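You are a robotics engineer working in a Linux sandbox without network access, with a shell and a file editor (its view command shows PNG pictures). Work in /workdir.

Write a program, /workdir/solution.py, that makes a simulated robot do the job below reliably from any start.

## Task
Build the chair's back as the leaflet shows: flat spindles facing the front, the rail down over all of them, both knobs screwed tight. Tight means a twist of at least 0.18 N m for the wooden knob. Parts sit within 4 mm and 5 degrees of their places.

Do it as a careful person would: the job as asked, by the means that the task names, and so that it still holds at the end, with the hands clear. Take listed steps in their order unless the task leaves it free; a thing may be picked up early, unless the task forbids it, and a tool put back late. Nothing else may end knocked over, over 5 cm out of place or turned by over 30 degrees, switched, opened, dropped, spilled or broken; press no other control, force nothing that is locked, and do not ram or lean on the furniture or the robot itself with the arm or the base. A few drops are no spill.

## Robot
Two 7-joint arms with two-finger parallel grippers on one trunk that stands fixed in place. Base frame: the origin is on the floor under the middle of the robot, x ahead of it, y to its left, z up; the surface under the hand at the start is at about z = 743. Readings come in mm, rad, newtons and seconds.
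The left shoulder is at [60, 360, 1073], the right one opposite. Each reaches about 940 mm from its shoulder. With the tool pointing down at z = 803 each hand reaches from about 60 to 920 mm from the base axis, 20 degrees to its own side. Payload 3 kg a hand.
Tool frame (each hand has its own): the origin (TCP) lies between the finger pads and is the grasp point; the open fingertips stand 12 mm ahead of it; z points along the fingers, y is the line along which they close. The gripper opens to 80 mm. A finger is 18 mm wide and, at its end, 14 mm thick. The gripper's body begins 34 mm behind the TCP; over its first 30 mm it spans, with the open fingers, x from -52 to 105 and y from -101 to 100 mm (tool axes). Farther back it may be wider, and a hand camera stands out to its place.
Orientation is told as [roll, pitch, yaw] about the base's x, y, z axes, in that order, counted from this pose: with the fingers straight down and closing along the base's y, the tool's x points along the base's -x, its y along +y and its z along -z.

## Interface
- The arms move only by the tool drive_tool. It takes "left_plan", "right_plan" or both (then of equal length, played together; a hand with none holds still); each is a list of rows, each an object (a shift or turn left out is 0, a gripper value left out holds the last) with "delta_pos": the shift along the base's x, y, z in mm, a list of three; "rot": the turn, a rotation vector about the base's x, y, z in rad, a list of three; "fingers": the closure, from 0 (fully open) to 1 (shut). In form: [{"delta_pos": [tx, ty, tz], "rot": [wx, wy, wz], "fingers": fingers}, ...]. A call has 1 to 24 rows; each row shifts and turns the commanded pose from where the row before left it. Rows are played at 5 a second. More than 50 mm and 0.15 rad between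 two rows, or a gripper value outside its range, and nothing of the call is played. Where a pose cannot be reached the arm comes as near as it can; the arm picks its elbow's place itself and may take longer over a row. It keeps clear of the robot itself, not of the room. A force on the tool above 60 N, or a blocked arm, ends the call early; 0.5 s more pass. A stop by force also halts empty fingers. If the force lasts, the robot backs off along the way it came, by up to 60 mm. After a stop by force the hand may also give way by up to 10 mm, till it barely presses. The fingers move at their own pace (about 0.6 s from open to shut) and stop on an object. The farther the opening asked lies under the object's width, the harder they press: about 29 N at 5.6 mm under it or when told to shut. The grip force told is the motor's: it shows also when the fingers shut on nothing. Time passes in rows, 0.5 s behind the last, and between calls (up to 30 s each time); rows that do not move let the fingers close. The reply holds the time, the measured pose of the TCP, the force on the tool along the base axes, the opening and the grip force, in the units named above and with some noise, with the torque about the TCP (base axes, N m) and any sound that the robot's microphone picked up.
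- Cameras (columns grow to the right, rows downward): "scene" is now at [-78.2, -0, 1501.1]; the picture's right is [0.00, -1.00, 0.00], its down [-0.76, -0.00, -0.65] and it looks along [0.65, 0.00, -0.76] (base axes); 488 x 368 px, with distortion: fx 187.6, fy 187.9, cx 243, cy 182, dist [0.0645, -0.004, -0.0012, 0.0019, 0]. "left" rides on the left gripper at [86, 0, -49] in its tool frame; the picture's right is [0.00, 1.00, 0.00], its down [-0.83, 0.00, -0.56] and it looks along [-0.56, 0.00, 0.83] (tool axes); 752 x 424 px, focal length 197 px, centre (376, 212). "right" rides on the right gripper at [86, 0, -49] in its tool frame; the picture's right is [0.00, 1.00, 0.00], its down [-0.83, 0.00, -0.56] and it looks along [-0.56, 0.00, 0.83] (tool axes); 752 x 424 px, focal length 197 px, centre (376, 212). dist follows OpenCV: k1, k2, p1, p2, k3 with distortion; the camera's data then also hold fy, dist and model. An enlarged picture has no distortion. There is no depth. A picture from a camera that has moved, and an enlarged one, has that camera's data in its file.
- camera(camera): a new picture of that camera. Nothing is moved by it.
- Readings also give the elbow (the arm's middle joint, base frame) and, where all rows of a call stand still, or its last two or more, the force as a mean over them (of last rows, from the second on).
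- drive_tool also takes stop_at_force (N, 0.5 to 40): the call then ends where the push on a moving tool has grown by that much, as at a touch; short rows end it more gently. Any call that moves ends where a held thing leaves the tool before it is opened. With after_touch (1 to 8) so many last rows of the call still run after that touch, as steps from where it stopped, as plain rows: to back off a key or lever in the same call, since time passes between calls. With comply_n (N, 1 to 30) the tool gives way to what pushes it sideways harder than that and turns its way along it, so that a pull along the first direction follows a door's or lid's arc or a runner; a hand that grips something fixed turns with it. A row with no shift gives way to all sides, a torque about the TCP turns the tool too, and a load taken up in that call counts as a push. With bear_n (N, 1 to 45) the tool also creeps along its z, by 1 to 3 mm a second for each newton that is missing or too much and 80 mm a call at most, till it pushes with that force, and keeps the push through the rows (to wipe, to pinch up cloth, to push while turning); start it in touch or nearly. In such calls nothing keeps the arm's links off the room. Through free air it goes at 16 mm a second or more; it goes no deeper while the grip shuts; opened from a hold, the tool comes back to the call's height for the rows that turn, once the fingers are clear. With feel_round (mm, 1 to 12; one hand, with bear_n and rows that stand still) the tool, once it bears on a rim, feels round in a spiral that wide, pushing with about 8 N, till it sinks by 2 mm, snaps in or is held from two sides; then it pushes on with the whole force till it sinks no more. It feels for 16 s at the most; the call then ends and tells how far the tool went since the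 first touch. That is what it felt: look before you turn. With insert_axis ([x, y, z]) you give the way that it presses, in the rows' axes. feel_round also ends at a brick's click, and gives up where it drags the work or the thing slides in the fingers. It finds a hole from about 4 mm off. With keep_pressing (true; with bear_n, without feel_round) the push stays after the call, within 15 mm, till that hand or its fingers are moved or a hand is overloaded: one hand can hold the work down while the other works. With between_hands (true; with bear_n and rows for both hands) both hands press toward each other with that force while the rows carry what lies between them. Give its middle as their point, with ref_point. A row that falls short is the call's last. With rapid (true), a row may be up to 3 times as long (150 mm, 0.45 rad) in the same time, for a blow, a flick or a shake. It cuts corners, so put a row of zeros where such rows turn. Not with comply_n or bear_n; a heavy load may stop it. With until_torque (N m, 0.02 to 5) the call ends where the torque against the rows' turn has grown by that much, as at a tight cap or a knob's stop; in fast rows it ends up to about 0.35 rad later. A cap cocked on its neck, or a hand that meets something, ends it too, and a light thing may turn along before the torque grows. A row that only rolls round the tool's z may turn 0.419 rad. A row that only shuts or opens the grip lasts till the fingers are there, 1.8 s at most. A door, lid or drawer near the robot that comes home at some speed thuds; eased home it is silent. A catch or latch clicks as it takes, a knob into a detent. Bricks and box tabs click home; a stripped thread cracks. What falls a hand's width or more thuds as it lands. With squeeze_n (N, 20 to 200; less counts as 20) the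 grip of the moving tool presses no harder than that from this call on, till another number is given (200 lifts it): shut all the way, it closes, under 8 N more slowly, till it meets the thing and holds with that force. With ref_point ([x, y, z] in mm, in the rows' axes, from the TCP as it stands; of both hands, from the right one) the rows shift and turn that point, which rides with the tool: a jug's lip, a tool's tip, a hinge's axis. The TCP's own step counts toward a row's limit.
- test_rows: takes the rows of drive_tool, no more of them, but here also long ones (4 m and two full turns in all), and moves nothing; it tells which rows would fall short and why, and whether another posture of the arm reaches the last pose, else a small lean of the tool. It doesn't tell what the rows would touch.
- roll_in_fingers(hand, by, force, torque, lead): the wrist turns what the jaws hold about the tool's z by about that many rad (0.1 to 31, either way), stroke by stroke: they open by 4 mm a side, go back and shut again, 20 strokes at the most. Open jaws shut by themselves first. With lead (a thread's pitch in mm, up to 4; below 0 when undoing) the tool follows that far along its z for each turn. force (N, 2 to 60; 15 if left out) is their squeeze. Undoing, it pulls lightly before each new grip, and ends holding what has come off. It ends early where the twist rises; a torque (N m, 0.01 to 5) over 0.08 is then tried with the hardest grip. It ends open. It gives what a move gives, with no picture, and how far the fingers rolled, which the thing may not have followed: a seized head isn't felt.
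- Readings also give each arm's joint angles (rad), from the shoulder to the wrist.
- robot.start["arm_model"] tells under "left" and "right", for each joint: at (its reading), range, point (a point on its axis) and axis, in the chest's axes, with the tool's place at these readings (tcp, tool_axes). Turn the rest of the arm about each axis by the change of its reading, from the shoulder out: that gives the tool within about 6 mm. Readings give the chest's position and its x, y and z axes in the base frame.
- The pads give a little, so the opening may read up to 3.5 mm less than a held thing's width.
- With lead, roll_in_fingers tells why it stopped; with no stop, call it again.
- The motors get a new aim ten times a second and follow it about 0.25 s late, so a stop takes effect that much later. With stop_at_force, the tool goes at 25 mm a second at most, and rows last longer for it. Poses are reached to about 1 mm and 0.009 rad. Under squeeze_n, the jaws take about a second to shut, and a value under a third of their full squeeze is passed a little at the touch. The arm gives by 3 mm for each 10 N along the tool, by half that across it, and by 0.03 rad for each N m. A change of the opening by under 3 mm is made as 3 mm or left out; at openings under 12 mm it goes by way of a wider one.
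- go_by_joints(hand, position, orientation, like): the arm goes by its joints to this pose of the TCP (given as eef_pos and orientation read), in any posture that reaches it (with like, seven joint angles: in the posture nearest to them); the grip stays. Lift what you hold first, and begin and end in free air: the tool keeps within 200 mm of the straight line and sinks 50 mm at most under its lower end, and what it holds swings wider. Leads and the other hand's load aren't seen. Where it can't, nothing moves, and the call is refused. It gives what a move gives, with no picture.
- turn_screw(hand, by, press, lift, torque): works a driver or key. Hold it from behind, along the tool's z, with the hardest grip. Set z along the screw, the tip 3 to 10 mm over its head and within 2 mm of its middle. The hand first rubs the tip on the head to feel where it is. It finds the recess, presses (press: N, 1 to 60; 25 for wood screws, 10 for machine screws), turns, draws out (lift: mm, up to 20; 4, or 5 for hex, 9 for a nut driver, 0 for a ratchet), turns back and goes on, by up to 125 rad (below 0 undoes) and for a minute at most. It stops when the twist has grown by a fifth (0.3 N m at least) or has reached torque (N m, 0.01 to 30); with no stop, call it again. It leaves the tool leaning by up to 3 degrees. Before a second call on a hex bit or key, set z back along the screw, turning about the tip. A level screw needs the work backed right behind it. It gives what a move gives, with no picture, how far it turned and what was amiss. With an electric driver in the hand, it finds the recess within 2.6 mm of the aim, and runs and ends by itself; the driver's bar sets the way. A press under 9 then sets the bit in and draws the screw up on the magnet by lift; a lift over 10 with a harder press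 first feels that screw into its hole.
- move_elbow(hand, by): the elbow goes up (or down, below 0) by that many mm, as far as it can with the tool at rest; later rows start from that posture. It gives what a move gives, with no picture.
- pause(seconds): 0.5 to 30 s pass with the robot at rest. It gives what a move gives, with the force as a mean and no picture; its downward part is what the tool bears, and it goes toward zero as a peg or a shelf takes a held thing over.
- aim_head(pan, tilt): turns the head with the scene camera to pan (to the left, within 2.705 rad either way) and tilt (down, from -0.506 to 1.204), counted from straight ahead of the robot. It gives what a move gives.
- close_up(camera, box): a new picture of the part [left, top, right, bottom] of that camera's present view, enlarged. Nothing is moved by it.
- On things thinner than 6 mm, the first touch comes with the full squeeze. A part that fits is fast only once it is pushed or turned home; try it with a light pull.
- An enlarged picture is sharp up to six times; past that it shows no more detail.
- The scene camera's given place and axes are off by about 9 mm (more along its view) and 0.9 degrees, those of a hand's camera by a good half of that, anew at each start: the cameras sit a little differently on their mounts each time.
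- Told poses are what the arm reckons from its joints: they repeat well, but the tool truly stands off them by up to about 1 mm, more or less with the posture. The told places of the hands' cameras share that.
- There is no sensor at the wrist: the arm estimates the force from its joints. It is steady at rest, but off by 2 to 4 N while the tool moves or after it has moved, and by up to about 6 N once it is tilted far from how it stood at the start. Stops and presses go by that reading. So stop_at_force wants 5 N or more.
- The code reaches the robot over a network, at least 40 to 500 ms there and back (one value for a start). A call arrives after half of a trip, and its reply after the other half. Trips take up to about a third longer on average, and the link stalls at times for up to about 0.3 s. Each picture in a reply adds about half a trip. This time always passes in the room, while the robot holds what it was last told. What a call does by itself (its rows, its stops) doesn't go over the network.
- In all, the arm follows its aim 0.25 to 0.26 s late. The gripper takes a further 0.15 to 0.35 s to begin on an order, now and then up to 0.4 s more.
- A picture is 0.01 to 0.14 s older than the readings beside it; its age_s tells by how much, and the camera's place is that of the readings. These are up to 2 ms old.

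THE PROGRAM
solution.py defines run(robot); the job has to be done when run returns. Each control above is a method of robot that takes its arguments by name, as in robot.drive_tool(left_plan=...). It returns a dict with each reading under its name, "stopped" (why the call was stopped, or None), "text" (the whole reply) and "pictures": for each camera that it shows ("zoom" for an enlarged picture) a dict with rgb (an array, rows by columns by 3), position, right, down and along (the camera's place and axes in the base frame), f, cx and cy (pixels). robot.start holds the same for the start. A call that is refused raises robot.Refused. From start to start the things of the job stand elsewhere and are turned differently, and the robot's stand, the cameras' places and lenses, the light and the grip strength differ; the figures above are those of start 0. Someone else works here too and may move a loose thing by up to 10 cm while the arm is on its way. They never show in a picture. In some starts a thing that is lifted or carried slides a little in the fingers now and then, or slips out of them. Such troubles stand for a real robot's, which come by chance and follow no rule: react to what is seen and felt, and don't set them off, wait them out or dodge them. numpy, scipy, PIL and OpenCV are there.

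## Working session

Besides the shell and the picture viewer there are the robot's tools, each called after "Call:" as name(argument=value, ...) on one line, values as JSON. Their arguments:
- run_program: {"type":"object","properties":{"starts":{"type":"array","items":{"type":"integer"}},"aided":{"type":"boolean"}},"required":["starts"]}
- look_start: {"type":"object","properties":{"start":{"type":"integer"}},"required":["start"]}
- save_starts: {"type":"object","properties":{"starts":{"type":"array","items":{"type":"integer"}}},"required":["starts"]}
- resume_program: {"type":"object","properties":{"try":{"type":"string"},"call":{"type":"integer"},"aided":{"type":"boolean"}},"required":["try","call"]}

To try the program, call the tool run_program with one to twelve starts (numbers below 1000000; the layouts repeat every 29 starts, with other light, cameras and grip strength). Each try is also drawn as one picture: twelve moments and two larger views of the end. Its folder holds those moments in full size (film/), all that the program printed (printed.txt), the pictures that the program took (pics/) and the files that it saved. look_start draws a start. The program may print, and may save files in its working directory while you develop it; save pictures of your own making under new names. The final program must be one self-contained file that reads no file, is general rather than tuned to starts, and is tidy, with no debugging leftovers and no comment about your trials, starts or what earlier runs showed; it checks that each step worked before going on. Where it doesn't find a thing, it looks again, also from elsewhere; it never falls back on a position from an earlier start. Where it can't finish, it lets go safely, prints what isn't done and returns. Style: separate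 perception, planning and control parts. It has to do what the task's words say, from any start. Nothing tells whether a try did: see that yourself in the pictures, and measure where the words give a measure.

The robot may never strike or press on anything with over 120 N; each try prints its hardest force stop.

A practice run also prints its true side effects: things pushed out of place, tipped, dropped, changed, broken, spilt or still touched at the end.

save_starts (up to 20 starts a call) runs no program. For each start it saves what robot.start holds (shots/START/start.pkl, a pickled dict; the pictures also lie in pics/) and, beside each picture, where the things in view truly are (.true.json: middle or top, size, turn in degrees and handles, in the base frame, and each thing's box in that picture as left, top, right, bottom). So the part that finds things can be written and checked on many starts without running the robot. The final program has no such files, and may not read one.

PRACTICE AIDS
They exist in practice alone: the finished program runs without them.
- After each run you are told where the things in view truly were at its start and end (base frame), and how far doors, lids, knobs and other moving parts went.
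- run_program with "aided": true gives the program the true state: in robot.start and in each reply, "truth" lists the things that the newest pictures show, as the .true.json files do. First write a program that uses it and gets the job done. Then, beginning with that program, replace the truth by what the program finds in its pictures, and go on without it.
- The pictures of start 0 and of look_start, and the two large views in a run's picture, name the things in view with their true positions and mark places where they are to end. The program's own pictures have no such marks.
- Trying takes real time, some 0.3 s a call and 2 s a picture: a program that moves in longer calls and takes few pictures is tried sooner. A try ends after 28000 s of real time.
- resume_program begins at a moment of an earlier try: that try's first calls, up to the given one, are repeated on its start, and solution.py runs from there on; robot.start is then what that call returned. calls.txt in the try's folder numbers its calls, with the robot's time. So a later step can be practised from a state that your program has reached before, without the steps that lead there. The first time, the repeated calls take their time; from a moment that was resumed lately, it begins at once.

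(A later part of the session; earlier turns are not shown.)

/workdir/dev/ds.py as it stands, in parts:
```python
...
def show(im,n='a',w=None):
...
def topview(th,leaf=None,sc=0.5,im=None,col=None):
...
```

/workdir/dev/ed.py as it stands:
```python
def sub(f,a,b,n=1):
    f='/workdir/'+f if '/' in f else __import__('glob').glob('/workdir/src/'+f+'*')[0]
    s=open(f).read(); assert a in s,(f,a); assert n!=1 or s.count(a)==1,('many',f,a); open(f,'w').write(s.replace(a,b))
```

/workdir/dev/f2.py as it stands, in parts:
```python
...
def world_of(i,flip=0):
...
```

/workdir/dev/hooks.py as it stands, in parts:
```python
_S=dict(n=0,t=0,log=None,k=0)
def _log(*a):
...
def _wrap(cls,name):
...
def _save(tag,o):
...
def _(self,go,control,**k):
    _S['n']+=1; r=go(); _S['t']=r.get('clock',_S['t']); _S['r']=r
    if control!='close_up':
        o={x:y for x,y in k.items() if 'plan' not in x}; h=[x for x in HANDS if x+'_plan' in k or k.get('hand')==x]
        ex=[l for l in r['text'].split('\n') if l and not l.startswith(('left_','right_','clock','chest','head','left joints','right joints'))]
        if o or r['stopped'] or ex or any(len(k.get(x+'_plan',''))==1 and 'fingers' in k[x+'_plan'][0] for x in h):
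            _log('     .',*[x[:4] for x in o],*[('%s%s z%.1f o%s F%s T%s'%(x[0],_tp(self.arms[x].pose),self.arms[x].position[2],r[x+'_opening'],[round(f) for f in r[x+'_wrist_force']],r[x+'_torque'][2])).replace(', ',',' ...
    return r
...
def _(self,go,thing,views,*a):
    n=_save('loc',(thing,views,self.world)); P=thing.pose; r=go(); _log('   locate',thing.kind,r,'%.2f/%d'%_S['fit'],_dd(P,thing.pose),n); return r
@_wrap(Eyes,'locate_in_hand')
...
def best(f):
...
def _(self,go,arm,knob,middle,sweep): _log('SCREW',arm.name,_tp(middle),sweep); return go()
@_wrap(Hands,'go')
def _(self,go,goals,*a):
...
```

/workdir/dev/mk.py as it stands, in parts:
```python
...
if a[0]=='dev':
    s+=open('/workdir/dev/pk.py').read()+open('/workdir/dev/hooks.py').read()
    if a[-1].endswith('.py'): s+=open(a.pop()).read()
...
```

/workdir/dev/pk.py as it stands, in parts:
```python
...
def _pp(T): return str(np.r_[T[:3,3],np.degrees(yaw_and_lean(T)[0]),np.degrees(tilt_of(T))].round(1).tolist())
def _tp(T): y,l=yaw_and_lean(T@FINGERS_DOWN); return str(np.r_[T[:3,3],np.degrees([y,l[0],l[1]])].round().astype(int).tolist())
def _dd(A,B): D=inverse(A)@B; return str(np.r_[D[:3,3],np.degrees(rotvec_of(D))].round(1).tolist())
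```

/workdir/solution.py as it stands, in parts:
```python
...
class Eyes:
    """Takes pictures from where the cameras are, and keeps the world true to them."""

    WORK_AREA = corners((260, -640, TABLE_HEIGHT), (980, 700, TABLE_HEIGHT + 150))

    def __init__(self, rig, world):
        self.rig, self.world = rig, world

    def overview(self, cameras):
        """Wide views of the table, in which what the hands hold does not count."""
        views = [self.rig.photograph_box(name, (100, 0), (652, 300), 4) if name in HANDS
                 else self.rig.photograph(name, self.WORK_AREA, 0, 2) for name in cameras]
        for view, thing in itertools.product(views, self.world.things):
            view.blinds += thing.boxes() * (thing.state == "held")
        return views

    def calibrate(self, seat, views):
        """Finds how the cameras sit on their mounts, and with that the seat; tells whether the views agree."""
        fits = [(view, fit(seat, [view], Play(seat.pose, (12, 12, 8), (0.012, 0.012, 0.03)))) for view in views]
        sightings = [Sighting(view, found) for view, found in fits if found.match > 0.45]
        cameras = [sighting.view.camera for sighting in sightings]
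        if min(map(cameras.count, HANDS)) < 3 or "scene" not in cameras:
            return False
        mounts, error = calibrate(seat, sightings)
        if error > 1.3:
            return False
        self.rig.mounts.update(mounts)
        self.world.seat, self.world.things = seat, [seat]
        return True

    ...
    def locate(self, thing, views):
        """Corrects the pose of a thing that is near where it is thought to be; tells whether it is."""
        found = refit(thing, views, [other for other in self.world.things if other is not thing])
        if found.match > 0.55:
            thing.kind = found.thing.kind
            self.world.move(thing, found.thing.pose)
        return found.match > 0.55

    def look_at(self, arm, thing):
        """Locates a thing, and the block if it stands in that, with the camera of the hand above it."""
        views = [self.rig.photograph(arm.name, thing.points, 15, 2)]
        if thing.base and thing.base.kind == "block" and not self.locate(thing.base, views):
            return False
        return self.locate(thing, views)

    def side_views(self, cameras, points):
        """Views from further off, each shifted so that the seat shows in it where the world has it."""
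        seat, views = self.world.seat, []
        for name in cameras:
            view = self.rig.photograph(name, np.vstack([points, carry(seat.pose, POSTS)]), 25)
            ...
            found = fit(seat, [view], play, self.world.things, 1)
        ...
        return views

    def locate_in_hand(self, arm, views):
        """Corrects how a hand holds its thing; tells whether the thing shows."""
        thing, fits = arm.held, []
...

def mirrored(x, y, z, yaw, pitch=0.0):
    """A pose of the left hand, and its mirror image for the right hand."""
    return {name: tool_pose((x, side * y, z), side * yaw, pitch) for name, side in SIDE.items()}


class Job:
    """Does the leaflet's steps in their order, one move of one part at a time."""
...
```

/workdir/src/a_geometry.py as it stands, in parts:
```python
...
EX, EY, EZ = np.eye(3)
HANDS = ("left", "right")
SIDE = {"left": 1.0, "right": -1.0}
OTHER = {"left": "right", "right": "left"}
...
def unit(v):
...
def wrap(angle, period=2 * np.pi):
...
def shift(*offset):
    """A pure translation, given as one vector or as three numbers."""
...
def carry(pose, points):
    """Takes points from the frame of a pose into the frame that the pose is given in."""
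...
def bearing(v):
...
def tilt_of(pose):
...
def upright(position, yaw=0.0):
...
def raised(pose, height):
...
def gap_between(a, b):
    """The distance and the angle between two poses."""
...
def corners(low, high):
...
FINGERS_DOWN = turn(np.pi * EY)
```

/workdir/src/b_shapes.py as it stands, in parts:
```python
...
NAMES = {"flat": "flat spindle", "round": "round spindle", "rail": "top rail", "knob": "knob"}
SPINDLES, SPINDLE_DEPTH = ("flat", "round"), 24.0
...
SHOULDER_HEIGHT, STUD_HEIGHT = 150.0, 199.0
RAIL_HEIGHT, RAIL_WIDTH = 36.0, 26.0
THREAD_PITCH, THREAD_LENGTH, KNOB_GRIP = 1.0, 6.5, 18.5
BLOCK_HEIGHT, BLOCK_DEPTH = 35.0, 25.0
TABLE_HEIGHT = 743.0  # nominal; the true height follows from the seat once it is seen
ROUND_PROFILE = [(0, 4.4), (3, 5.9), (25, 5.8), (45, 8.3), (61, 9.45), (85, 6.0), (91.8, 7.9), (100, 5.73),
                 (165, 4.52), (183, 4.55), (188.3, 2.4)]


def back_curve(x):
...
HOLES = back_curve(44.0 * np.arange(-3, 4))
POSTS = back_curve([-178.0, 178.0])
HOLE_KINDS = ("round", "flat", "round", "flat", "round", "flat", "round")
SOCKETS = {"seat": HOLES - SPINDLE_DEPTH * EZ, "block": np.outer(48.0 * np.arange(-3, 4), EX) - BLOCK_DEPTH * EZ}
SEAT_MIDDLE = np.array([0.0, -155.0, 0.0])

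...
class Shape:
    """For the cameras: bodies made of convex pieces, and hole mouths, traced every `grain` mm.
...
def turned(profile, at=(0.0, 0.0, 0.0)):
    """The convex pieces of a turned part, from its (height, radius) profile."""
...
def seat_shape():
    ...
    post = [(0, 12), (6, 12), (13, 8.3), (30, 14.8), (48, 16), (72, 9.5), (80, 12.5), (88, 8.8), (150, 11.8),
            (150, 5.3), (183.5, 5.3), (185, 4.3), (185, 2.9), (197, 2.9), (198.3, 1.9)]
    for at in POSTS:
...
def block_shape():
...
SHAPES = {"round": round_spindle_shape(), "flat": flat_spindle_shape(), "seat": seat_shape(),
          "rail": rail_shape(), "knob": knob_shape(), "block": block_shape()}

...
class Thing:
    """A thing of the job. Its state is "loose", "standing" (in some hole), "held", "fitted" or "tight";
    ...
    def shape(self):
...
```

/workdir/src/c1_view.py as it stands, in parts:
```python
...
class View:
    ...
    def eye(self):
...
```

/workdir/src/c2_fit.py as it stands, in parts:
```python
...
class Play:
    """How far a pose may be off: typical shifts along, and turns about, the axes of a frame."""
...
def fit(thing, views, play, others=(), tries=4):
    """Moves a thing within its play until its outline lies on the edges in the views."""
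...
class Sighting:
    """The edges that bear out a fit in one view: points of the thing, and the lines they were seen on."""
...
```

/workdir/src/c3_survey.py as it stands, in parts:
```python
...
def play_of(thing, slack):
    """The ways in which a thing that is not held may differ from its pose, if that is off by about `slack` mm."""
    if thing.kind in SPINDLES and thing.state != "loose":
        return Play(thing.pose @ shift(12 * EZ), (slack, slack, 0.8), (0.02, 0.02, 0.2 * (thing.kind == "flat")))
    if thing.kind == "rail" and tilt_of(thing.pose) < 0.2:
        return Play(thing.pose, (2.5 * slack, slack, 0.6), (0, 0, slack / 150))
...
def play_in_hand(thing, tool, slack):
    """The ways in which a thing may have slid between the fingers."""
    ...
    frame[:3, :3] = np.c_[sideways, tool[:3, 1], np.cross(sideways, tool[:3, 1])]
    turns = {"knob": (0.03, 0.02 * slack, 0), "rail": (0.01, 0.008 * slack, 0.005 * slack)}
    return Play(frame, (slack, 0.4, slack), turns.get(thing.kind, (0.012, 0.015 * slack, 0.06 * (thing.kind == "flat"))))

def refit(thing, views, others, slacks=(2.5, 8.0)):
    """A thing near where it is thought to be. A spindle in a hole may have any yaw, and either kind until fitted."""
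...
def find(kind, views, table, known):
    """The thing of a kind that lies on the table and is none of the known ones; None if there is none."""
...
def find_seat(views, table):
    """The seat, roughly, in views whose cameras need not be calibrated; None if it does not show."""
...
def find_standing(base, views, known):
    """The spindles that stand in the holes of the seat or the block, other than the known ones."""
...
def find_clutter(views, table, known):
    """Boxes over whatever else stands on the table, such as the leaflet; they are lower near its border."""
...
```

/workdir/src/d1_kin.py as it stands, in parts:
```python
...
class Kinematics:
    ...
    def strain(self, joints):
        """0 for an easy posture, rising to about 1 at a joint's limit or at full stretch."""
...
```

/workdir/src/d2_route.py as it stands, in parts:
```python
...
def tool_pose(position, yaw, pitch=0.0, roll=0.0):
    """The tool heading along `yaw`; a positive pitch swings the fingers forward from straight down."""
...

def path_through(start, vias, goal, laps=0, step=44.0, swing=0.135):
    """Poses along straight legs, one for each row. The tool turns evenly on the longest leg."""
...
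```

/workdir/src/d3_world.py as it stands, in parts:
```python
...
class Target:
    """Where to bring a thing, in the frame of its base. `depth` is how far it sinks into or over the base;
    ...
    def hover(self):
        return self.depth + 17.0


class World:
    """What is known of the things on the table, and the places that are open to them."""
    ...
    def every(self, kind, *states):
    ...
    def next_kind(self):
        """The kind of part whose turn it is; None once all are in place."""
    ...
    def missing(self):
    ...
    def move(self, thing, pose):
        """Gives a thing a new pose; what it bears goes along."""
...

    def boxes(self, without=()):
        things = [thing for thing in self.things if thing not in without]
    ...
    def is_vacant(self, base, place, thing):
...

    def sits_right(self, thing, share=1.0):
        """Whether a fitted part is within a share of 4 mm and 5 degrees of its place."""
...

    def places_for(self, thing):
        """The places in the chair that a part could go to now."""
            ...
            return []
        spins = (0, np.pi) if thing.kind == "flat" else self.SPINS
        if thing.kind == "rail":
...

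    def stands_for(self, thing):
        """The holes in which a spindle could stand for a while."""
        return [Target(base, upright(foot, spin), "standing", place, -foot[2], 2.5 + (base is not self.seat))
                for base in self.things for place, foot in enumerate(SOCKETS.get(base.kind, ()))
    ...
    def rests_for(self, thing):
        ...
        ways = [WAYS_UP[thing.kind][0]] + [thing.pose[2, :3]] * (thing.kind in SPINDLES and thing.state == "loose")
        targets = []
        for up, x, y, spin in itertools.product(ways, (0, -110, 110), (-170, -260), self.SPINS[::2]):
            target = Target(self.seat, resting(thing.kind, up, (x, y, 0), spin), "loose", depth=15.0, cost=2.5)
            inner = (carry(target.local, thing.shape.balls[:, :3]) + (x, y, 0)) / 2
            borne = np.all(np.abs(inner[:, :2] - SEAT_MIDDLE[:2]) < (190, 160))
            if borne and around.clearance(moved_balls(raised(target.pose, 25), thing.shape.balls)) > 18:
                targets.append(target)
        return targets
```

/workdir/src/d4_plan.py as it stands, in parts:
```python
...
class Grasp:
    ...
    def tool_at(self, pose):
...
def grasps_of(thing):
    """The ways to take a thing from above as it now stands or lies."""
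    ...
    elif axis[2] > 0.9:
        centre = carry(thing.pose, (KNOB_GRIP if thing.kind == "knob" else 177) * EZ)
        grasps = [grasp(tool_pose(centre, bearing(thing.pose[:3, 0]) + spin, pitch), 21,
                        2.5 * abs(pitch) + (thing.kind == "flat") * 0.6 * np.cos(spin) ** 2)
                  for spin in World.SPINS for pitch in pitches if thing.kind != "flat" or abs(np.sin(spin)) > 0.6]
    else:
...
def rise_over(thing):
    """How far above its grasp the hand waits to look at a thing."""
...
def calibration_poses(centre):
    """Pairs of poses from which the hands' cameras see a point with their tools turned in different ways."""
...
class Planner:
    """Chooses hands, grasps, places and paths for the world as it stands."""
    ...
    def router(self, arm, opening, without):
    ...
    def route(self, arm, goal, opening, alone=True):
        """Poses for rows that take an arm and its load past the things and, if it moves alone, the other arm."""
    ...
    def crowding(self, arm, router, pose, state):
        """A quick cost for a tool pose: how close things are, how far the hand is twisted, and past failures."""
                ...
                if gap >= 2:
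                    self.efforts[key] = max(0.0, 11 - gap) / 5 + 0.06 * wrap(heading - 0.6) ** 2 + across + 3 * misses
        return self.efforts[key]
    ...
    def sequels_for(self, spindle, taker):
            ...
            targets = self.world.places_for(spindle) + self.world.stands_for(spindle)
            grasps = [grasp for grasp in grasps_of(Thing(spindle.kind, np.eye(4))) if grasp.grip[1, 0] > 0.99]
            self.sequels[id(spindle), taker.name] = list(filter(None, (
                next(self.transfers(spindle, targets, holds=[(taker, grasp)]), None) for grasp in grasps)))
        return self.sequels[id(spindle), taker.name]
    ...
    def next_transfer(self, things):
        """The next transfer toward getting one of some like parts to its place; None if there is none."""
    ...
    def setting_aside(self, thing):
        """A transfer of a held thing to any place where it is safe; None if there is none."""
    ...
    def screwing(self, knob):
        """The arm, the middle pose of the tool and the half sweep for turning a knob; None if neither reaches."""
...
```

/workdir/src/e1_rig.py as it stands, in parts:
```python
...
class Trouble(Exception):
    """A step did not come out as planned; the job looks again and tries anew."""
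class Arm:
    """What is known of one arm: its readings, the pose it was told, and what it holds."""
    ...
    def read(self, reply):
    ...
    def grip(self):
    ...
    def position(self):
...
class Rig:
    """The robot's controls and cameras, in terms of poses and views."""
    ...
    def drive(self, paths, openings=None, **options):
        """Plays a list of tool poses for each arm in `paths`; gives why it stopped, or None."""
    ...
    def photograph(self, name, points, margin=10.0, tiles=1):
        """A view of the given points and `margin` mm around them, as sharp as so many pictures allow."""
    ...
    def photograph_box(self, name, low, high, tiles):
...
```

```bash
cd /workdir && cat > /tmp/e.py <<'E'
exec(open('/workdir/dev/ed.py').read())
# shapes
sub('b_','''THREAD_PITCH, THREAD_LENGTH, KNOB_GRIP = 1.0, 6.5, 18.5
''','''THREAD_PITCH, THREAD_LENGTH, KNOB_GRIP, TIGHT_TWIST = 1.0, 6.5, 18.5, 0.18
KNOB_SEAT = SHOULDER_HEIGHT + RAIL_HEIGHT
''')
sub('b_','''                 (165, 4.52), (183, 4.55), (188.3, 2.4)]
''','''                 (165, 4.52), (183, 4.55), (188.3, 2.4)]
STUD_PROFILE = [(185, 2.9), (197, 2.9), (198.3, 1.9)]
''')
sub('b_','(185, 4.3), (185, 2.9), (197, 2.9), (198.3, 1.9)]','(185, 4.3)] + STUD_PROFILE')
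sub('b_','''"block": block_shape()}''','''"block": block_shape(),
          "stud": Shape([turned(STUD_PROFILE)], [], grain=0.4)}''')
# survey
sub('c3','(slack, slack, 0.8), (0.02, 0.02, 0.2 *','(slack, slack, 0.6), (0.008, 0.008, 0.2 *')
sub('c3','''    turns = {"knob": (0.03, 0.02 * slack, 0), "rail": (0.01, 0.008 * slack, 0.005 * slack)}
    return Play(frame, (slack, 0.4, slack), turns.get(thing.kind, (0.012, 0.015 * slack, 0.06 * (thing.kind == "flat"))))''',
'''    turns = {"knob": (0.01, 0.01 * slack, 0), "rail": (0.01, 0.008 * slack, 0.005 * slack),
             "round": (0.008, 0.015 * slack, 0), "flat": (0.008, 0.015 * slack, 0.03 * slack)}
    return Play(frame, (slack, 1.0, slack), turns[thing.kind])''')
# world
sub('d3','''        return self.depth + 17.0
''','''        return self.depth + max(17.0, 0.7 * self.depth)
''')
sub('d3','''    def boxes(self, without=()):''','''    def forget(self, thing):
        self.things = [other for other in self.things if thing not in (other, other.base)]

    def boxes(self, without=()):''')
s=open('src/d3_world.py').read()
a=s.index('    def sits_right'); b=s.index('    def places_for')
s=s[:a]+'''    def sits_right(self, thing):
        """Whether a part is well within 4 mm and 5 degrees of a place in the chair that is meant for it."""
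        if thing.base is not self.seat or thing.state == "loose":
            return False
        if thing.kind in SPINDLES and HOLE_KINDS[thing.place] != thing.kind:
            return False
        offset = inverse(self.seat.pose @ shift(PLACES[thing.kind][thing.place])) @ thing.pose
        if thing.state == "tight":
            offset = raised(offset, THREAD_LENGTH)
        points = {"rail": POSTS, "knob": [0 * EZ]}.get(thing.kind, [0 * EZ, 188 * EZ])
        askew = thing.kind == "flat" and abs(wrap(bearing(offset[:3, 0]), np.pi)) > np.radians(3.0)
        return np.linalg.norm(carry(offset, points) - points, axis=1).max() < 3.5 and not askew

'''+s[b:]
open('src/d3_world.py','w').write(s)
sub('b_','''SEAT_MIDDLE = np''','''PLACES = {"flat": SOCKETS["seat"], "round": SOCKETS["seat"], "rail": [SHOULDER_HEIGHT * EZ],
          "knob": POSTS + (KNOB_SEAT + THREAD_LENGTH) * EZ}
SEAT_MIDDLE = np''')
s=open('src/d3_world.py').read()
a=s.index('        spins = (0, np.pi) if'); b=s.index('    def stands_for')
s=s[:a]+'''        targets = []
        for place, origin in enumerate(PLACES[thing.kind]):
            meant = thing.kind not in SPINDLES or HOLE_KINDS[place] == thing.kind
            if meant and self.is_vacant(self.seat, place, thing):
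                depth = SPINDLE_DEPTH if thing.kind in SPINDLES else STUD_HEIGHT - origin[2]
                way = np.linalg.norm(carry(self.seat.pose, origin) - thing.pose[:3, 3])
                targets += [Target(self.seat, upright(origin, spin), "fitted", place, depth, min(way, 60) / 100 + way / 1000)
                            for spin in {"flat": (0, np.pi), "rail": (0,)}.get(thing.kind, self.SPINS)]
        return targets

'''+s[b:]
open('src/d3_world.py','w').write(s)
# plan
sub('d4','''                        2.5 * abs(pitch) + (thing.kind == "flat") * 0.6 * np.cos(spin) ** 2)
                  for spin in World.SPINS for pitch in pitches if thing.kind != "flat" or abs(np.sin(spin)) > 0.6]''',
'''                        2.5 * abs(pitch) + (thing.kind == "flat") * (0.1 * np.cos(spin) ** 40 + 1.2 * np.sin(spin) ** 8))
                  for spin in World.SPINS for pitch in pitches]''')
sub('d4','''        centre = carry(thing.pose, (KNOB_GRIP if''','''        # A paddle's yaw shows best to a camera that looks nearly, but not quite, along its width.
        centre = carry(thing.pose, (KNOB_GRIP if''')
sub('d4','if grasp.grip[1, 0] > 0.99]','if 0.4 < grasp.grip[1, 0] < 0.8]')
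sub('d4','across + 3 * misses','across + 1.5 * misses')
E
python3 /tmp/e.py
cat > src/c4_eyes.py <<'E'
class Eyes:
    """Takes pictures from where the cameras are, and keeps the world true to them."""

    WORK_AREA = corners((260, -640, TABLE_HEIGHT), (980, 700, TABLE_HEIGHT + 150))

    def __init__(self, rig, world):
        self.rig, self.world = rig, world

    def overview(self, cameras, tiles=4):
        """Wide views of the table, in which what the hands hold does not count."""
        views = [self.rig.photograph_box(name, (100, 0), (652, 300), tiles) if name in HANDS
                 else self.rig.photograph(name, self.WORK_AREA, 0, 2) for name in cameras]
        for view, thing in itertools.product(views, self.world.things):
            view.blinds += thing.boxes() * (thing.state == "held")
        return views

    def calibrate(self, seat, views):
        """Finds how the cameras sit on their mounts, and with that the seat; tells whether the views agree."""
        fits = [(view, fit(seat, [view], Play(seat.pose, (12, 12, 8), (0.012, 0.012, 0.03)))) for view in views]
        sightings = [Sighting(view, found) for view, found in fits if found.match > 0.45]
        cameras = [sighting.view.camera for sighting in sightings]
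        if min(map(cameras.count, HANDS)) < 3 or "scene" not in cameras:
            return False
        mounts, error = calibrate(seat, sightings)
        if error > 1.3:
            return False
        self.rig.mounts.update(mounts)
        self.world.seat, self.world.things = seat, [seat]
        return True

    def follow_seat(self, views):
        """Finds the seat in some overviews, wherever it has gone; tells whether it shows."""
        seat = self.world.seat
        fits = [refit(seat, views, ())]
        if fits[0].match < 0.7:
            rough = find_seat(views, self.world.table) or seat
            fits.append(refit(replace(rough, pose=raised(rough.pose, seat.pose[2, 3] - rough.pose[2, 3])), views, ()))
        if best(fits).match > 0.45:
            self.world.move(seat, best(fits).thing.pose)
        return best(fits).match > 0.45

    def take_stock(self, views):
        """Checks the known things against some overviews, and searches these for the missing ones."""
        world = self.world
        for thing in [thing for thing in world.things if thing is not world.seat and thing.state != "held"]:
            if not (self.locate(thing, views) if thing.state == "loose" else self.is_there(thing, views)):
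                world.forget(thing)
        if not world.every("block"):
            world.things += filter(None, [find("block", views, world.table, world.things)])
        for base in world.every("block") + [world.seat]:
            world.things += find_standing(base, views, world.things)
        for kind in world.missing()[::-1]:
            world.things += filter(None, [find(kind, views, world.table, world.things)])
        world.clutter = find_clutter(views, world.table, world.things)

    def is_there(self, thing, views):
        """Whether a thing shows in its hole or on its post, or is too hidden to tell."""
        found = fit(thing, views, play_of(thing, 1.0), self.world.things, 1)
        return found.match > (0.45 if thing.state == "standing" else 0.3) or found.count < 40

    def locate(self, thing, views):
        """Corrects the pose of a thing that is near where it is thought to be; tells whether it is."""
        found = refit(thing, views, [other for other in self.world.things if other is not thing])
        if found.match > 0.55:
            thing.kind = found.thing.kind
            self.world.move(thing, found.thing.pose)
        return found.match > 0.55

    def look_at(self, arm, thing):
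        """Locates a thing, and the block if it stands in that, with the camera of the hand above it."""
        views = [self.rig.photograph(arm.name, thing.points, 15, 2)]
        if thing.base and thing.base.kind == "block":
            self.locate(thing.base, views)
        return self.locate(thing, views)

    def side_views(self, cameras, points):
        """Views from further off, each shifted so that the seat shows in it where the world has it."""
        seat, views = self.world.seat, []
        for name in cameras:
            view = self.rig.photograph(name, np.vstack([points, carry(seat.pose, POSTS)]), 25)
            play = Play(seat.pose @ shift(100 * EZ), (1.5, 1.5, 1.5), (0.003, 0.003, 0.004))
            found = fit(seat, [view], play, self.world.things, 1)
            if found.match > 0.5:
                view.pose = seat.pose @ inverse(found.thing.pose) @ view.pose
                views.append(view)
        return views

    def locate_stud(self, place, views):
        """Corrects the seat's position by the stud on one of its posts; tells whether that shows."""
        seat = self.world.seat
        stud = Thing("stud", seat.pose @ shift(POSTS[place]))
        found = fit(stud, views, Play(stud.pose, (1.5, 1.5, 0.3), (0, 0, 0)))
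        if found.match > 0.45:
            self.world.move(seat, found.thing.pose @ shift(-POSTS[place]))
        return found.match > 0.45

    def locate_in_hand(self, arm, views):
        """Corrects how a hand holds its thing; tells whether the thing shows."""
        thing, fits = arm.held, []
        for slack in (2.0, 7.0, 16.0):
            fits.append(fit(thing, views, play_in_hand(thing, arm.pose, slack), self.world.things))
            if best(fits).match > 0.75:
                break
        if best(fits).match > 0.5:
            arm.hold(thing, replace(arm.grasp, grip=inverse(arm.pose) @ best(fits).thing.pose))
        return best(fits).match > 0.5

    def line_up(self, arm, target, from_the_sides):
        """Locates a held thing and the place that it hovers over; tells whether both show."""
        thing = arm.held
        points = np.vstack([thing.points, carry(target.pose, thing.shape.points) - 10 * EZ])
        views = [self.rig.photograph(arm.name, points, 20, 2)]
        if target.state == "loose":
            return self.locate_in_hand(arm, views)
        if thing.kind == "knob":
            return self.locate_stud(target.place, views) and self.locate_in_hand(arm, views)
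        if thing.kind == "rail":
            sides = self.side_views((OTHER[arm.name], "scene"), points)
            return bool(sides) and self.locate_in_hand(arm, views + sides)
        if not self.locate(target.base, views):
            return False
        return self.locate_in_hand(arm, views + self.side_views([OTHER[arm.name]] * from_the_sides, points))
E
cat > src/e2_hands.py <<'E'
class Hands:
    """The skills of the two hands: going, taking, handing over, putting and screwing."""

    IDLE = mirrored(420, 600, 1230, -1.1, 0.4)

    def __init__(self, rig, world, eyes):
        self.rig, self.world, self.eyes = rig, world, eyes

    def other(self, arm):
        return self.rig.arms[OTHER[arm.name]]

    def play(self, paths, openings=None, **options):
        """Drives the arms and makes sure that they still hold what they held; gives why it stopped, or None."""
        stopped = self.rig.drive(paths, openings, **options)
        for arm in self.rig.arms.values():
            if arm.held and arm.opening < 3:
                lost, arm.held = arm.held, None
                self.world.forget(lost)
                raise Trouble(f"the {NAMES[lost.kind]} has slipped out of the {arm.name} hand")
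        return stopped

    def slide(self, arm, goal, **options):
        return self.play({arm: path_through(arm.aim, [], goal)}, **options)

    def set_fingers(self, arm, opening):
        self.play({arm: [arm.aim]}, {arm: opening})

    def go(self, goals, opening=None):
        """Takes one arm, or both at once, to goals on paths that touch nothing."""
        planner = Planner(self.world, self.rig.arms)
        paths = {arm: planner.route(arm, goal, max(opening or 0, arm.opening), len(goals) == 1)
                 for arm, goal in goals.items()}
        if not all(paths.values()):
            raise Trouble("there is no free path")
        stopped = self.play(paths, {arm: opening for arm in goals if opening and not arm.held})
        if stopped or any(np.greater(gap_between(arm.pose, goal), (6, 0.05)).any() for arm, goal in goals.items()):
            raise Trouble(f"a move fell short ({stopped or 'out of reach'})")

    def rest(self, arm):
        """Takes an empty hand out of the way, to where its camera looks at the chair from the side."""
        if np.greater(gap_between(arm.aim, self.IDLE[arm.name]), (10, 0.1)).any():
            self.go({arm: self.IDLE[arm.name]}, 80)

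    def close_on(self, arm, thing, grasp, back):
        """Goes in to a grasp from the offset `back`, shuts the fingers, and checks that the thing is between them."""
        goal = grasp.tool_at(thing.pose)
        start, near = shift(back) @ goal, shift(32 * unit(back)) @ goal
        stopped = self.play({arm: path_through(arm.aim, [], start) + path_through(start, [], near)})
        if not stopped:
            self.slide(arm, goal, stop_at_force=10)
        if gap_between(arm.pose, goal)[0] < 4:
            self.set_fingers(arm, 0)
            if max(4, grasp.width - 6) < arm.opening < grasp.width + 4:
                arm.hold(thing, grasp)
                return
            self.set_fingers(arm, grasp.opening)
        self.slide(arm, start)
        raise Trouble(f"the {arm.name} hand has missed the {NAMES[thing.kind]}")

    def take(self, arm, thing, grasp):
        """Picks a thing up, unless a close look shows it in its place, or so far off that it needs a new plan."""
        self.rest(self.other(arm))
        expected = replace(thing)
        self.go({arm: raised(grasp.tool_at(thing.pose), rise_over(thing))}, grasp.opening)
        if not self.eyes.look_at(arm, thing):
            raise Trouble(f"the {NAMES[thing.kind]} is not where it was")
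        if self.world.sits_right(thing):
            thing.state = "fitted"
        elif thing.kind == expected.kind and np.less(gap_between(thing.pose, expected.pose), (8, 0.25)).all():
            self.close_on(arm, thing, grasp, rise_over(thing) * EZ)
            self.slide(arm, raised(arm.aim, 45))

    def hand_over(self, giver, target):
        """Passes a spindle to the other hand, which takes it by the tenon."""
        taker, spindle, hold = self.other(giver), giver.held, target.next_hold
        self.rest(taker)
        self.go({giver: giver.grasp.tool_at(target.pose)})
        self.eyes.locate_in_hand(giver, [self.rig.photograph(name, spindle.points, 30) for name in HANDS])
        self.go({taker: hold.tool_at(spindle.pose @ shift(55 * EZ))}, hold.opening)
        if not self.eyes.locate_in_hand(giver, [self.rig.photograph(name, spindle.points, 20) for name in HANDS]):
            raise Trouble("the spindle does not show in the hand")
        self.close_on(taker, spindle, hold, 55 * spindle.pose[:3, 2])
        giver.held = None
        self.set_fingers(giver, 45)
        self.slide(giver, giver.aim @ shift(-60 * EZ))

    def lower(self, arm, target):
        """Lowers a held thing from where it hovers until it bears; tells whether it has found its way down."""
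        thing, goal = arm.held, arm.grasp.tool_at(target.pose)
        enough = goal[2, 3] + {"rail": 5.0, "knob": 3.0}.get(thing.kind, 14.0)
        self.slide(arm, raised(goal, target.depth + 7))
        goal = shift((target.pose - thing.pose)[:3, 3] * (1, 1, 0)) @ goal
        self.play({arm: path_through(arm.aim, [goal[:3, 3] + (target.depth + 4) * EZ], raised(goal, -4))}, stop_at_force=12)
        if arm.position[2] > enough and thing.kind not in SPINDLES and target.state != "loose":
            self.play({arm: [arm.aim] * 3}, bear_n=8, feel_round=3, insert_axis=[0.0, 0.0, -1.0])
        return arm.position[2] < enough

    def put(self, arm, target):
        """Brings a held thing to its target, lets go of it there, and looks whether it stays.

        If it has slid far in the fingers, it is kept for a new plan."""
        thing, planned = arm.held, arm.grasp.tool_at(target.pose)
        self.rest(self.other(arm))
        for attempt in range(4):
            hover = raised(arm.grasp.tool_at(target.pose), target.hover)
            self.go({arm: hover})
            if not self.eyes.line_up(arm, target, attempt > 0):
                raise Trouble(f"the {NAMES[thing.kind]} or its place does not show")
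            goal = arm.grasp.tool_at(target.pose)
            if np.greater(gap_between(goal, planned), (12, 0.12)).any():
                return
            if np.less(gap_between(raised(goal, target.hover), hover), (5, 0.06)).all():
                if self.lower(arm, target):
                    break
                self.slide(arm, raised(arm.aim, hover[2, 3] - arm.aim[2, 3]), stop_at_force=30)
        else:
            raise Trouble(f"the {NAMES[thing.kind]} does not go down")
        arm.held = None
        thing.pose, thing.state, thing.base, thing.place = target.pose, target.state, target.base, target.place
        self.set_fingers(arm, arm.grasp.opening)
        self.slide(arm, raised(arm.aim, rise_over(thing)))
        if not self.eyes.look_at(arm, thing):
            raise Trouble(f"the {NAMES[thing.kind]} has not stayed where it was put")
        if thing.state == "fitted" and not self.world.sits_right(thing):
            thing.state = "standing"

    def stroke(self, arm, middle, sweep):
        """Turns a knob clockwise once, the last bit slowly; gives the twist that the hand held at the end."""
        def turned_by(angles):
            return [upright(middle[:3, 3], angle) @ shift(-middle[:3, 3]) @ middle for angle in angles]

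        step = 0.38 if tilt_of(middle @ FINGERS_DOWN) < 0.1 else 0.14
        now = bearing((arm.aim @ inverse(middle))[:3, 0])
        self.play({arm: turned_by(np.r_[np.arange(now, sweep, step)[1:], sweep])}, rapid=step > 0.15)
        self.set_fingers(arm, 0)
        gripped = arm.opening > 24
        angles = np.r_[np.arange(sweep, 0.24 - sweep, -step)[1:], np.linspace(0.24 - sweep, -sweep, 7)]
        self.play({arm: [raised(pose, -THREAD_PITCH) for pose in turned_by(angles)]}, rapid=step > 0.15)
        loaded = arm.torque[2]
        self.set_fingers(arm, 42)
        if not gripped:
            raise Trouble("the knob is not between the fingers")
        return loaded - arm.torque[2]

    def screw(self, arm, knob, middle, sweep):
        """Turns a knob down its thread, stroke by stroke, until it holds against the twist that counts as tight."""
        self.rest(self.other(arm))
        self.go({arm: raised(middle, 45)}, 42)
        if not self.eyes.look_at(arm, knob):
            raise Trouble("the knob is not on its stud")
        middle = shift(carry(knob.pose, KNOB_GRIP * EZ) - middle[:3, 3]) @ middle
        travel = knob.pose[2, 3] - self.world.seat.pose[2, 3] - KNOB_SEAT
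        self.slide(arm, middle, stop_at_force=10)
        twists = []
        for advance in np.arange(0, travel + 4 * THREAD_PITCH, THREAD_PITCH * sweep / np.pi):
            twists.append(self.stroke(arm, raised(middle, -min(advance, travel)), sweep))
            if advance > travel - THREAD_PITCH and len(twists) >= 3 and np.mean(twists[-3:]) > TIGHT_TWIST:
                break
        self.slide(arm, raised(middle, 45))
        knob.pose, knob.state = raised(knob.pose, -travel), "tight"
        if np.mean(twists[-4:]) < TIGHT_TWIST / 2 or not self.eyes.look_at(arm, knob) or not self.world.sits_right(knob):
            knob.state = "fitted"
            raise Trouble("the knob has not come tight")
E
cat > src/f_job.py <<'E'
# ======================================================================================
# The job
# ======================================================================================


class Job:
    """Does the leaflet's steps in their order, one move of one part at a time."""

    LOOKOUTS = [mirrored(440, 320, 1250, 0.0), mirrored(640, 420, 1240, -0.5), mirrored(520, 170, 1240, 0.9)]
    MOST_STEPS, MOST_TROUBLES = 120, 20

    def __init__(self, robot):
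        self.rig, self.world = Rig(robot), World()
        self.arms = self.rig.arms
        self.eyes = Eyes(self.rig, self.world)
        self.hands = Hands(self.rig, self.world, self.eyes)
        self.unsure = True

    def go_both(self, poses):
        self.hands.go({self.arms[name]: pose for name, pose in poses.items()}, 80)

    def find_bearings(self):
        """Finds the seat, and calibrates the cameras on it from several sides."""
        for lookout in self.LOOKOUTS:
            self.go_both(lookout)
            views = self.eyes.overview(["scene", *HANDS], 1)
            seat = find_seat(views, TABLE_HEIGHT)
            if seat:
                break
        else:
            raise Trouble("the seat does not show")
        for poses in calibration_poses(seat.pose[:3, 3]):
            self.go_both(poses)
            views += [self.rig.photograph(name, carry(seat.pose, HOLES), 30) for name in HANDS]
        self.go_both(Hands.IDLE)
        if not self.eyes.calibrate(seat, views):
            raise Trouble("the views of the seat do not agree")

    def look_around(self):
        """Takes stock of the table, from more places as long as a part is missing.

        A hand that holds a part stays where it is, low over the table; then only the seat is looked for."""
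        empty = [name for name, arm in self.arms.items() if not arm.held]
        for name in empty:
            self.hands.rest(self.arms[name])
        views = self.eyes.overview(["scene", *empty])
        self.unsure = not self.eyes.follow_seat(views)
        for lookout in self.LOOKOUTS * (len(empty) == len(HANDS)):
            self.go_both(lookout)
            views += self.eyes.overview(HANDS)
            self.unsure = not self.eyes.follow_seat(views)
            if not self.unsure:
                self.eyes.take_stock(views)
                if not self.world.missing():
                    break
        if self.unsure:
            raise Trouble("the seat does not show")

    def advance(self, kind):
        """Does the next move toward getting a part of this kind to its place."""
        held = [arm.held for arm in self.arms.values() if arm.held]
        things = held or self.world.every(kind, "loose", "standing")
        if not things:
            raise Trouble(f"a {NAMES[kind]} does not show")
        planner = Planner(self.world, self.arms)
        transfer = planner.next_transfer(things) or held and planner.setting_aside(held[0])
        if not transfer:
            raise Trouble(f"there is no way to move the {NAMES[things[0].kind]}")
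        arm, grasp, target = transfer.arm, transfer.grasp, transfer.target
        pose = grasp.tool_at(target.pose if held else transfer.thing.pose)
        try:
            if not held:
                self.hands.take(arm, transfer.thing, grasp)
            elif target.next_hold:
                self.hands.hand_over(arm, target)
            else:
                self.hands.put(arm, target)
        except Trouble:
            arm.missed.append(pose)
            raise

    def tighten(self, knob):
        plan = Planner(self.world, self.arms).screwing(knob)
        if not plan:
            raise Trouble("neither hand can turn the knob")
        self.hands.screw(plan[0], knob, *plan[1:])

    def step(self):
        """Does what is next; tells whether anything was left to do."""
        if self.world.seat is None:
            self.find_bearings()
        elif self.unsure:
            self.look_around()
        elif self.world.every("knob", "fitted"):
            self.tighten(self.world.every("knob", "fitted")[0])
        elif self.world.next_kind():
            self.advance(self.world.next_kind())
        else:
            self.look_around()
            return bool(self.world.next_kind())
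        return True

    def build(self):
        troubles = []
        for _ in range(self.MOST_STEPS):
            try:
                if not self.step():
                    return
            except Trouble as trouble:
                print(f"Looking again: {trouble}.")
                self.unsure = True
                troubles.append(str(trouble))
                if len(troubles) > self.MOST_TROUBLES or troubles[-4:] == troubles[-1:] * 4:
                    return


def run(robot):
    Job(robot).build()
E
cat > /tmp/e.py <<'E'
exec(open('/workdir/dev/ed.py').read())
sub('d2','''def path_through(''','''def mirrored(x, y, z, yaw, pitch=0.0):
    """A pose of the left hand, and its mirror image for the right hand."""
    return {name: tool_pose((x, side * y, z), side * yaw, pitch) for name, side in SIDE.items()}


def path_through(''')
sub('dev/hooks.py','''@_wrap(Hands,'go')''','''@_wrap(Hands,'stroke')
def _(self,go,arm,middle,sweep): r=go(); _log('   twist %.2f z%.1f'%(r,middle[2,3])); return r
@_wrap(Eyes,'locate_stud')
def _(self,go,place,views):
    P=self.world.seat.pose; n=_save('stud',(Thing('stud',P@shift(POSTS[place])),views,self.world)); r=go(); _log('   stud',r,'%.2f/%d'%_S['fit'],_dd(P,self.world.seat.pose),n); return r
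@_wrap(Eyes,'follow_seat')
def _(self,go,views):
    P=self.world.seat.pose; r=go(); _log('   follow',r,'%.2f/%d'%_S['fit'],_dd(P,self.world.seat.pose)); return r
@_wrap(Eyes,'is_there')
def _(self,go,thing,views):
    r=go()
    if _S['fit'][0]<0.55: _log('   there',thing.kind,thing.place,r,'%.2f/%d'%_S['fit'])
    return r
@_wrap(Hands,'lower')
def _(self,go,arm,target):
    r=go(); _log('   lower',arm.held.kind,r,_dd(target.pose,arm.held.pose)); return r
@_wrap(Hands,'go')''')
sub('dev/hooks.py',"n=_save('loc',(thing,views,self.world));","n=_save('loc',(thing,views,self.world)) if len(views)<3 else 'OV';")
sub('dev/hooks.py',"'left joints','right joints'))]","'left joints','right joints'))]")
E
python3 /tmp/e.py; python3 dev/mk.py dev; cat dev/f2.py dev/par.sh
```

```text
2005 lines
exec(open('/workdir/dev/ds.py').read())
import os; sys.path.insert(0,'dev'); from lay import things
def world_of(i,flip=0):
    th,leaf=true_things(things(i)); w=World(); w.things=th; w.seat=w.every('seat')[0]; w.clutter=[]
    if leaf:
        F,h,_=leaf; w.clutter=[(F@shift(0,0,hh/2-h[2]),np.array([h[0]-d,h[1]-d,hh/2]),0) for d,hh in ((0,70),(25,150),(55,280))]
    sp=[t for t in th if t.state=='standing']
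    if not w.every('block'):
        r=w.every('round'); th.append(Thing('block',upright(r[3].pose[:3,3]+25*EZ,bearing(r[3].middle-r[0].middle))))
    b=w.every('block')[0]
    for t in sp: t.base=b; t.place=int(round(carry(inverse(b.pose),t.middle)[0]/48))+3
    for t in w.every('flat','loose'):
        t.pose=resting('flat',WAYS_UP['flat'][i%29==24],(*t.middle[:2],w.table),0); t.pose=resting('flat',WAYS_UP['flat'][i%29==24],(*t.middle[:2],w.table),np.radians([x for x in things(i) if x['tilt']>20][0]['yaw'])-np.pi/2*(i%29!=24)+flip*np.pi-bearing(t.pose[:3,2]))
    return w
C={}
_f=Router.is_free
def is_free(self,*a):
    r=_f(self,*a); C['free' if r else 'blk']=C.get('free' if r else 'blk',0)+1; C['R']=self; return r
Router.is_free=is_free
_g=Kinematics.follow
def follow(self,*a):
    r=_g(self,*a); C['fol']=C.get('fol',0)+(r is not None); return r
Kinematics.follow=follow
def desc(T): y,l=yaw_and_lean(T@FINGERS_DOWN); return str(np.r_[T[:3,3],np.degrees([y,*l])].round().astype(int))
def move(pl,arm,goal,op,log):
    C.clear(); p=pl.route(arm,goal,op)
    if p is None:
        R=C.pop('R',None)
        if os.environ.get('V'): log.append('\n   '+str((arm.name,bool(arm.held),dict(C),desc(arm.aim),desc(goal),str(arm.joints),R and str(np.r_[R.hand_clearance(arm.aim),R.hand_clearance(goal)])))+'\n')
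    if p is None: log.append('NOROUTE'); arm.joints=(pl.router(arm,op,None).postures(goal) or [arm.joints])[0]
    else: arm.joints=arm.kinematics.follow(p,arm.joints)[-1]
    arm.aim=arm.pose=goal

IDLE={h:tool_pose((420,SIDE[h]*600,1180),-1.1*SIDE[h],0.2) for h in HANDS}
if __name__=='__main__':
  for i in map(int,sys.argv[2:]):
    w=world_of(i,int(sys.argv[1])); arms={h:Arm(h,start(i)) for h in HANDS}; log=[]; t0=time.time()
    def clear(arm):
        o=arms[OTHER[arm.name]]
        if gap_between(o.aim,IDLE[o.name])[0]>1: move(Planner(w,arms),o,IDLE[o.name],40,log)
    for kind in ('flat','round','rail','knob'):
        n=0
        while w.every(kind,'loose','standing','held'):
            pl=Planner(w,arms); c=w.every(kind,'held') or w.every(kind,'loose','standing'); t=pl.next_transfer(c); n+=1
            if not t or n>16:
                log.append(kind.upper()+'!!'); x=c[0]; g=w.places_for(x)[0]; x.pose,x.state,x.base,x.place=g.pose,g.state,g.base,g.place
                for a in arms.values(): a.held=None
                continue
            x=t.thing; take=t.grasp.tool_at(x.pose); a=t.arm; g=t.target; clear(a)
            if x.state!='held':
                if t.cost>1.5 or x.state=='loose' or g.state!='fitted': log.append('%s%s%s%s>%s%s:%.1f'%(kind[:2],'%d_%d'%(n,inverse(t.grasp.grip)[2,3]) if x.state=='loose' and kind=='flat' else '',t.arm.name[0].upper(),'p%.0f'%(10*tilt_of(take@FINGERS_DOWN)) if tilt_of(take@FINGERS_DOWN)>.1 else '',g.state[0] if g.state!='fitted' else '',g.place if g.place is not None else '',t.cost))
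                move(pl,a,raised(take,rise_over(x)),t.grasp.opening,log); a.held,a.grasp=x,replace(t.grasp,cost=0); a.aim=a.pose=raised(take,45); x.state,x.base,x.place='held',None,None; x.pose=raised(x.pose,45)
            elif g.state=='held':
                b=arms[OTHER[a.name]]; move(pl,a,t.grasp.tool_at(g.pose),t.grasp.width,log); x.pose=g.pose; a.opening=12
                move(pl,b,g.next_hold.tool_at(g.pose@shift(50*EZ)),30,log); b.held,b.grasp=x,replace(g.next_hold,cost=0); a.held=None; b.aim=b.pose=g.next_hold.tool_at(g.pose); a.aim=a.pose=a.aim@shift(-50*EZ)
                if os.environ.get('V'): log.append('\n meet '+desc(a.aim)+str(a.joints)+desc(b.aim)+str(b.joints)+'\n')
            else:
                move(pl,a,raised(t.grasp.tool_at(g.pose),g.hover),t.grasp.width,log); a.held=None; a.aim=a.pose=raised(t.grasp.tool_at(g.pose),50)
                if g.state=='standing': log.append('s%d'%g.place)
                x.pose,x.state,x.base,x.place=g.pose,g.state,g.base,g.place
    for k in w.every('knob'):
        r=Planner(w,arms).screwing(k); log.append('sc%s%.1f'%(r[0].name[0].upper(),r[2]) if r else 'SCREW!!')
    print(i,'%.0fs'%(time.time()-t0),*log,flush=True)
#!/bin/bash
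# par.sh script firstargs -- runs on even/odd layouts
export OMP_NUM_THREADS=1 OPENBLAS_NUM_THREADS=1
timeout 560 python3 "$@" $(seq 0 2 28) > /tmp/a.txt 2>&1 & timeout 560 python3 "$@" $(seq 1 2 28) > /tmp/b.txt 2>&1; wait; cat /tmp/a.txt /tmp/b.txt | sort -n -s
```

```bash
cd /workdir && cat > /tmp/e.py <<'E'
exec(open('/workdir/dev/ed.py').read())
sub('d3','min(way, 60) / 100 + way / 1000','way / 1000')
sub('c3','''    if thing.kind == "rail" and tilt_of''','''    if thing.kind == "knob" and thing.state != "loose":
        return Play(thing.pose, (slack / 2, slack / 2, 3.0), (0, 0, 0))
    if thing.kind == "rail" and tilt_of''')
sub('dev/f2.py',"IDLE={h:tool_pose((420,SIDE[h]*600,1180),-1.1*SIDE[h],0.2) for h in HANDS}","IDLE=Hands.IDLE")
sub('dev/f2.py',"IDLE[o.name],40,log","IDLE[o.name],80,log")
E
python3 /tmp/e.py; python3 dev/mk.py dev; bash dev/par.sh dev/f2.py 0
```

```text
2007 lines
0 10s raL>0:0.2 knL>1:0.4 knLp3>0:1.1 scR1.9 scL1.9
1 13s raL>l:3.8 raRp1>0:0.7 knL>0:0.3 knL>l:3.3 knR>1:0.5 scR1.9 scL1.9
2 19s fl1_48Rp3>h:1.6 roRp3>0:1.7 roL>2:1.9 roL>4:2.0 raL>0:0.2 knL>1:0.4 knR>0:1.5 scR1.9 scR1.9
3 16s fl1_48R>h:0.7 roL>6:1.9 raL>0:0.3 knL>1:0.3 knLp3>0:1.1 scR1.9 scR1.9
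4 12s fl1_48Rp5>h:2.6 roL>0:1.6 raL>0:0.8 knL>0:0.3 knRp3>1:2.6 scR1.9 scR1.9
5 11s fl1_48R>h:0.8 raL>0:0.2 knL>0:0.4 knLp5>1:2.3 scR1.9 scR0.8
6 11s fl1_47R>h:0.6 raL>0:1.2 knL>1:0.6 knLp3>0:1.8 scL1.2 scR1.9
7 16s fl5_47Rp3>h:2.2 roRp3>2:2.0 roLp3>0:2.9 raL>0:1.1 knL>0:0.4 knLp5>1:2.9 scR1.9 scL1.2
8 11s fl1_47Rp3>h:1.4 raL>0:0.7 knL>0:0.3 knRp3>1:2.5 scR1.9 scR1.9
9 6s FLAT!! raL>0:0.6 knL>0:0.6 knL>1:0.7 scR1.9 scR1.9
10 10s fl1_48Rp3>h:1.5 raL>0:1.6 knL>1:0.7 knLp3>0:2.3 scR1.9 scR0.9
11 10s fl1_48Rp3>h:1.4 raR>0:1.2 knL>0:0.3 knR>1:1.5 scR1.9 scR1.9
12 12s fl1_19Rp3>h:1.8 roL>6:1.6 raL>0:1.2 knL>1:0.4 knLp3>0:2.1 scR1.9 scR1.9
13 12s fl1_48Rp3>h:1.0 roL>0:1.5 raL>0:0.7 knL>0:0.3 knRp3>1:2.6 scR1.9 scR1.9
14 10s fl1_48R>h:0.9 roRp3>0:1.6 raL>0:0.8 knL>0:0.3 knR>1:1.6 scR1.9 scR1.9
15 6s raRp2>0:3.6 knL>0:0.3 knRp5>1:4.1 scR1.9 scL1.9
16 7s flRp3>5:1.5 roRp3>6:1.7 raL>0:0.3 knL>0:0.5 knLp3>1:2.2 scR1.9 scL0.7
17 9s fl1_48Rp3>h:1.4 raL>0:1.1 knL>0:0.3 knR>1:2.4 scR1.9 scR1.9
18 11s fl1_47R>h:0.8 roRp3>0:1.6 raL>0:1.0 knL>0:0.3 knR>1:1.6 scR1.9 scR1.9
19 19s roRp6>0:2.1 raL>l:3.7 raR>0:0.9 knL>1:1.0 knL>l:6.7 knRp6>0:3.9 SCREW!! scR1.9
20 9s roRp5>6:2.1 raL>0:0.3 knL>1:0.5 knLp3>0:1.1 scR1.9 scR1.9
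21 14s raL>0:1.7 knL>1:0.9 knLp5>0:3.0 scR1.9 scR1.9
22 15s fl1_47Rp3>h:3.2 roRp3>6:1.9 raL>0:0.2 knL>0:0.6 knLp3>1:1.8 scL1.9 scR1.9
23 12s fl1_47Rp3>h:2.1 raR>0:2.4 knL>1:0.3 knLp3>0:2.4 scR1.9 scR1.9
24 21s fl1_48Rp3>h:3.0 roRp5>2:1.9 roLp3>s2:9.3 s2 roRp3>0:1.9 raR>0:1.4 knR>1:1.5 knRp5>0:4.7 scR1.9 scR1.9
25 7s raL>0:1.7 knL>1:1.1 knLp3>0:1.7 scR1.9 scR1.9
26 15s fl1_48Rp3>h:1.6 roRp6>0:2.0 raLp2>0:2.7 knL>1:1.1 knRp3>0:3.8 scR1.9 scR1.9
27 12s raR>0:1.6 knL>1:1.4 knL>l:3.2 knR>0:0.4 scR1.9 scR1.9
28 13s fl1_79Rp3>h:1.8 flRp3>1:1.8 raL>0:0.7 knL>0:0.3 knLp5>1:2.5 scR1.9 scL1.2
```

```bash
cd /workdir && python3 - <<'E'
exec(open('/workdir/dev/ed.py').read())
sub('d4','''            grasps = [grasp for grasp in grasps_of(Thing(spindle.kind, np.eye(4))) if 0.4 < grasp.grip[1, 0] < 0.8]
''','''            grasps = [grasp for grasp in grasps_of(Thing(spindle.kind, np.eye(4)))
                      if np.isclose(grasp.grip[1, 0], (0.5, 1.0)).any()]
''')
E
V=1 python3 dev/f2.py 0 9 12 & V=1 python3 dev/f2.py 1 9 12; wait
```

```text
9 7s FLAT!! raL>0:0.6 knL>0:0.6 knL>1:0.7 scR1.9 scR1.9
12 14s fl1_19Rp3>h:1.8 
 meet [ 480 -105 1096   90    0  -53    0][ 0.22 -0.19  0.19  2.44  1.26  0.92 -2.  ][ 480   65 1154   30  -46   27    0][-0.02 -0.38  0.27  2.34  1.11  1.2   0.3 ]
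 roL>6:1.6 raL>0:1.2 knL>1:0.4 knLp3>0:2.1 scR1.9 scR1.9
9 28s fl5_112Lp5>l:7.4 fl7_48L>h:0.8 
 meet [ 480   83 1102  -90    0  -45    0][ 0.61 -0.18 -0.11  2.41  1.04  0.78 -1.8 ][ 480  -48 1154   30   39  -23    0][ 0.22 -0.35  0.14  2.28  0.91  1.09 -0.57]
 raL>0:0.6 knL>0:0.6 knL>1:0.7 scR1.9 scR1.9
12 41s fl5_170R>l:4.6 fl7_48L>h:1.2 
 meet [ 480   83 1102  -90    0  -45    0][ 0.19 -0.18  0.29  2.4   1.1   0.84 -1.84][ 480  -48 1154  150  -39  -23    0][ 0.39 -0.35 -0.01  2.29  0.86  1.05 -2.63]
 roL>6:1.6 raL>0:1.2 knL>1:0.4 knLp3>0:2.1 scR1.9 scR1.9
```

```bash
cd /workdir && cat > /tmp/a.py <<'E'
__name__='x'
exec(open('/workdir/dev/f2.py').read())
w=world_of(9,0); arms={h:Arm(h,start(9)) for h in HANDS}; pl=Planner(w,arms); x=w.every('flat','loose')[0]
print(_pp(x.pose),x.pose[:3,2],x.middle)
for a in arms.values():
  for g in grasps_of(x):
    r=pl.router(a,g.opening,x); T=g.tool_at(x.pose); c=pl.crowding(a,r,T,'loose')
    if c<np.inf: print(a.name,round(inverse(g.grip)[2,3]),_tp(T),round(c,1),r.strain(T),r.strain(raised(T,120)))
show(topview(w.things))
E
python3 /tmp/a.py; ls runs | grep start9
```

```text
[772.4, 99.0, 739.9, 44.0, 90.0] [ 0.69 -0.72  0.  ] [837.76  31.25 739.88]
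left 80 [828, 41, 747, 134, 0, 16] 0.3 inf 0.9852792891736014
left 80 [828, 41, 747, 134, 0, 32] 0.5 inf 0.42324572019049966
left 112 [850, 18, 747, 134, 0, 32] 0.3 inf 0.7741404005902652
left 145 [873, -5, 747, 134, 0, 32] 0.3 inf inf
010_start9
011_start97
```

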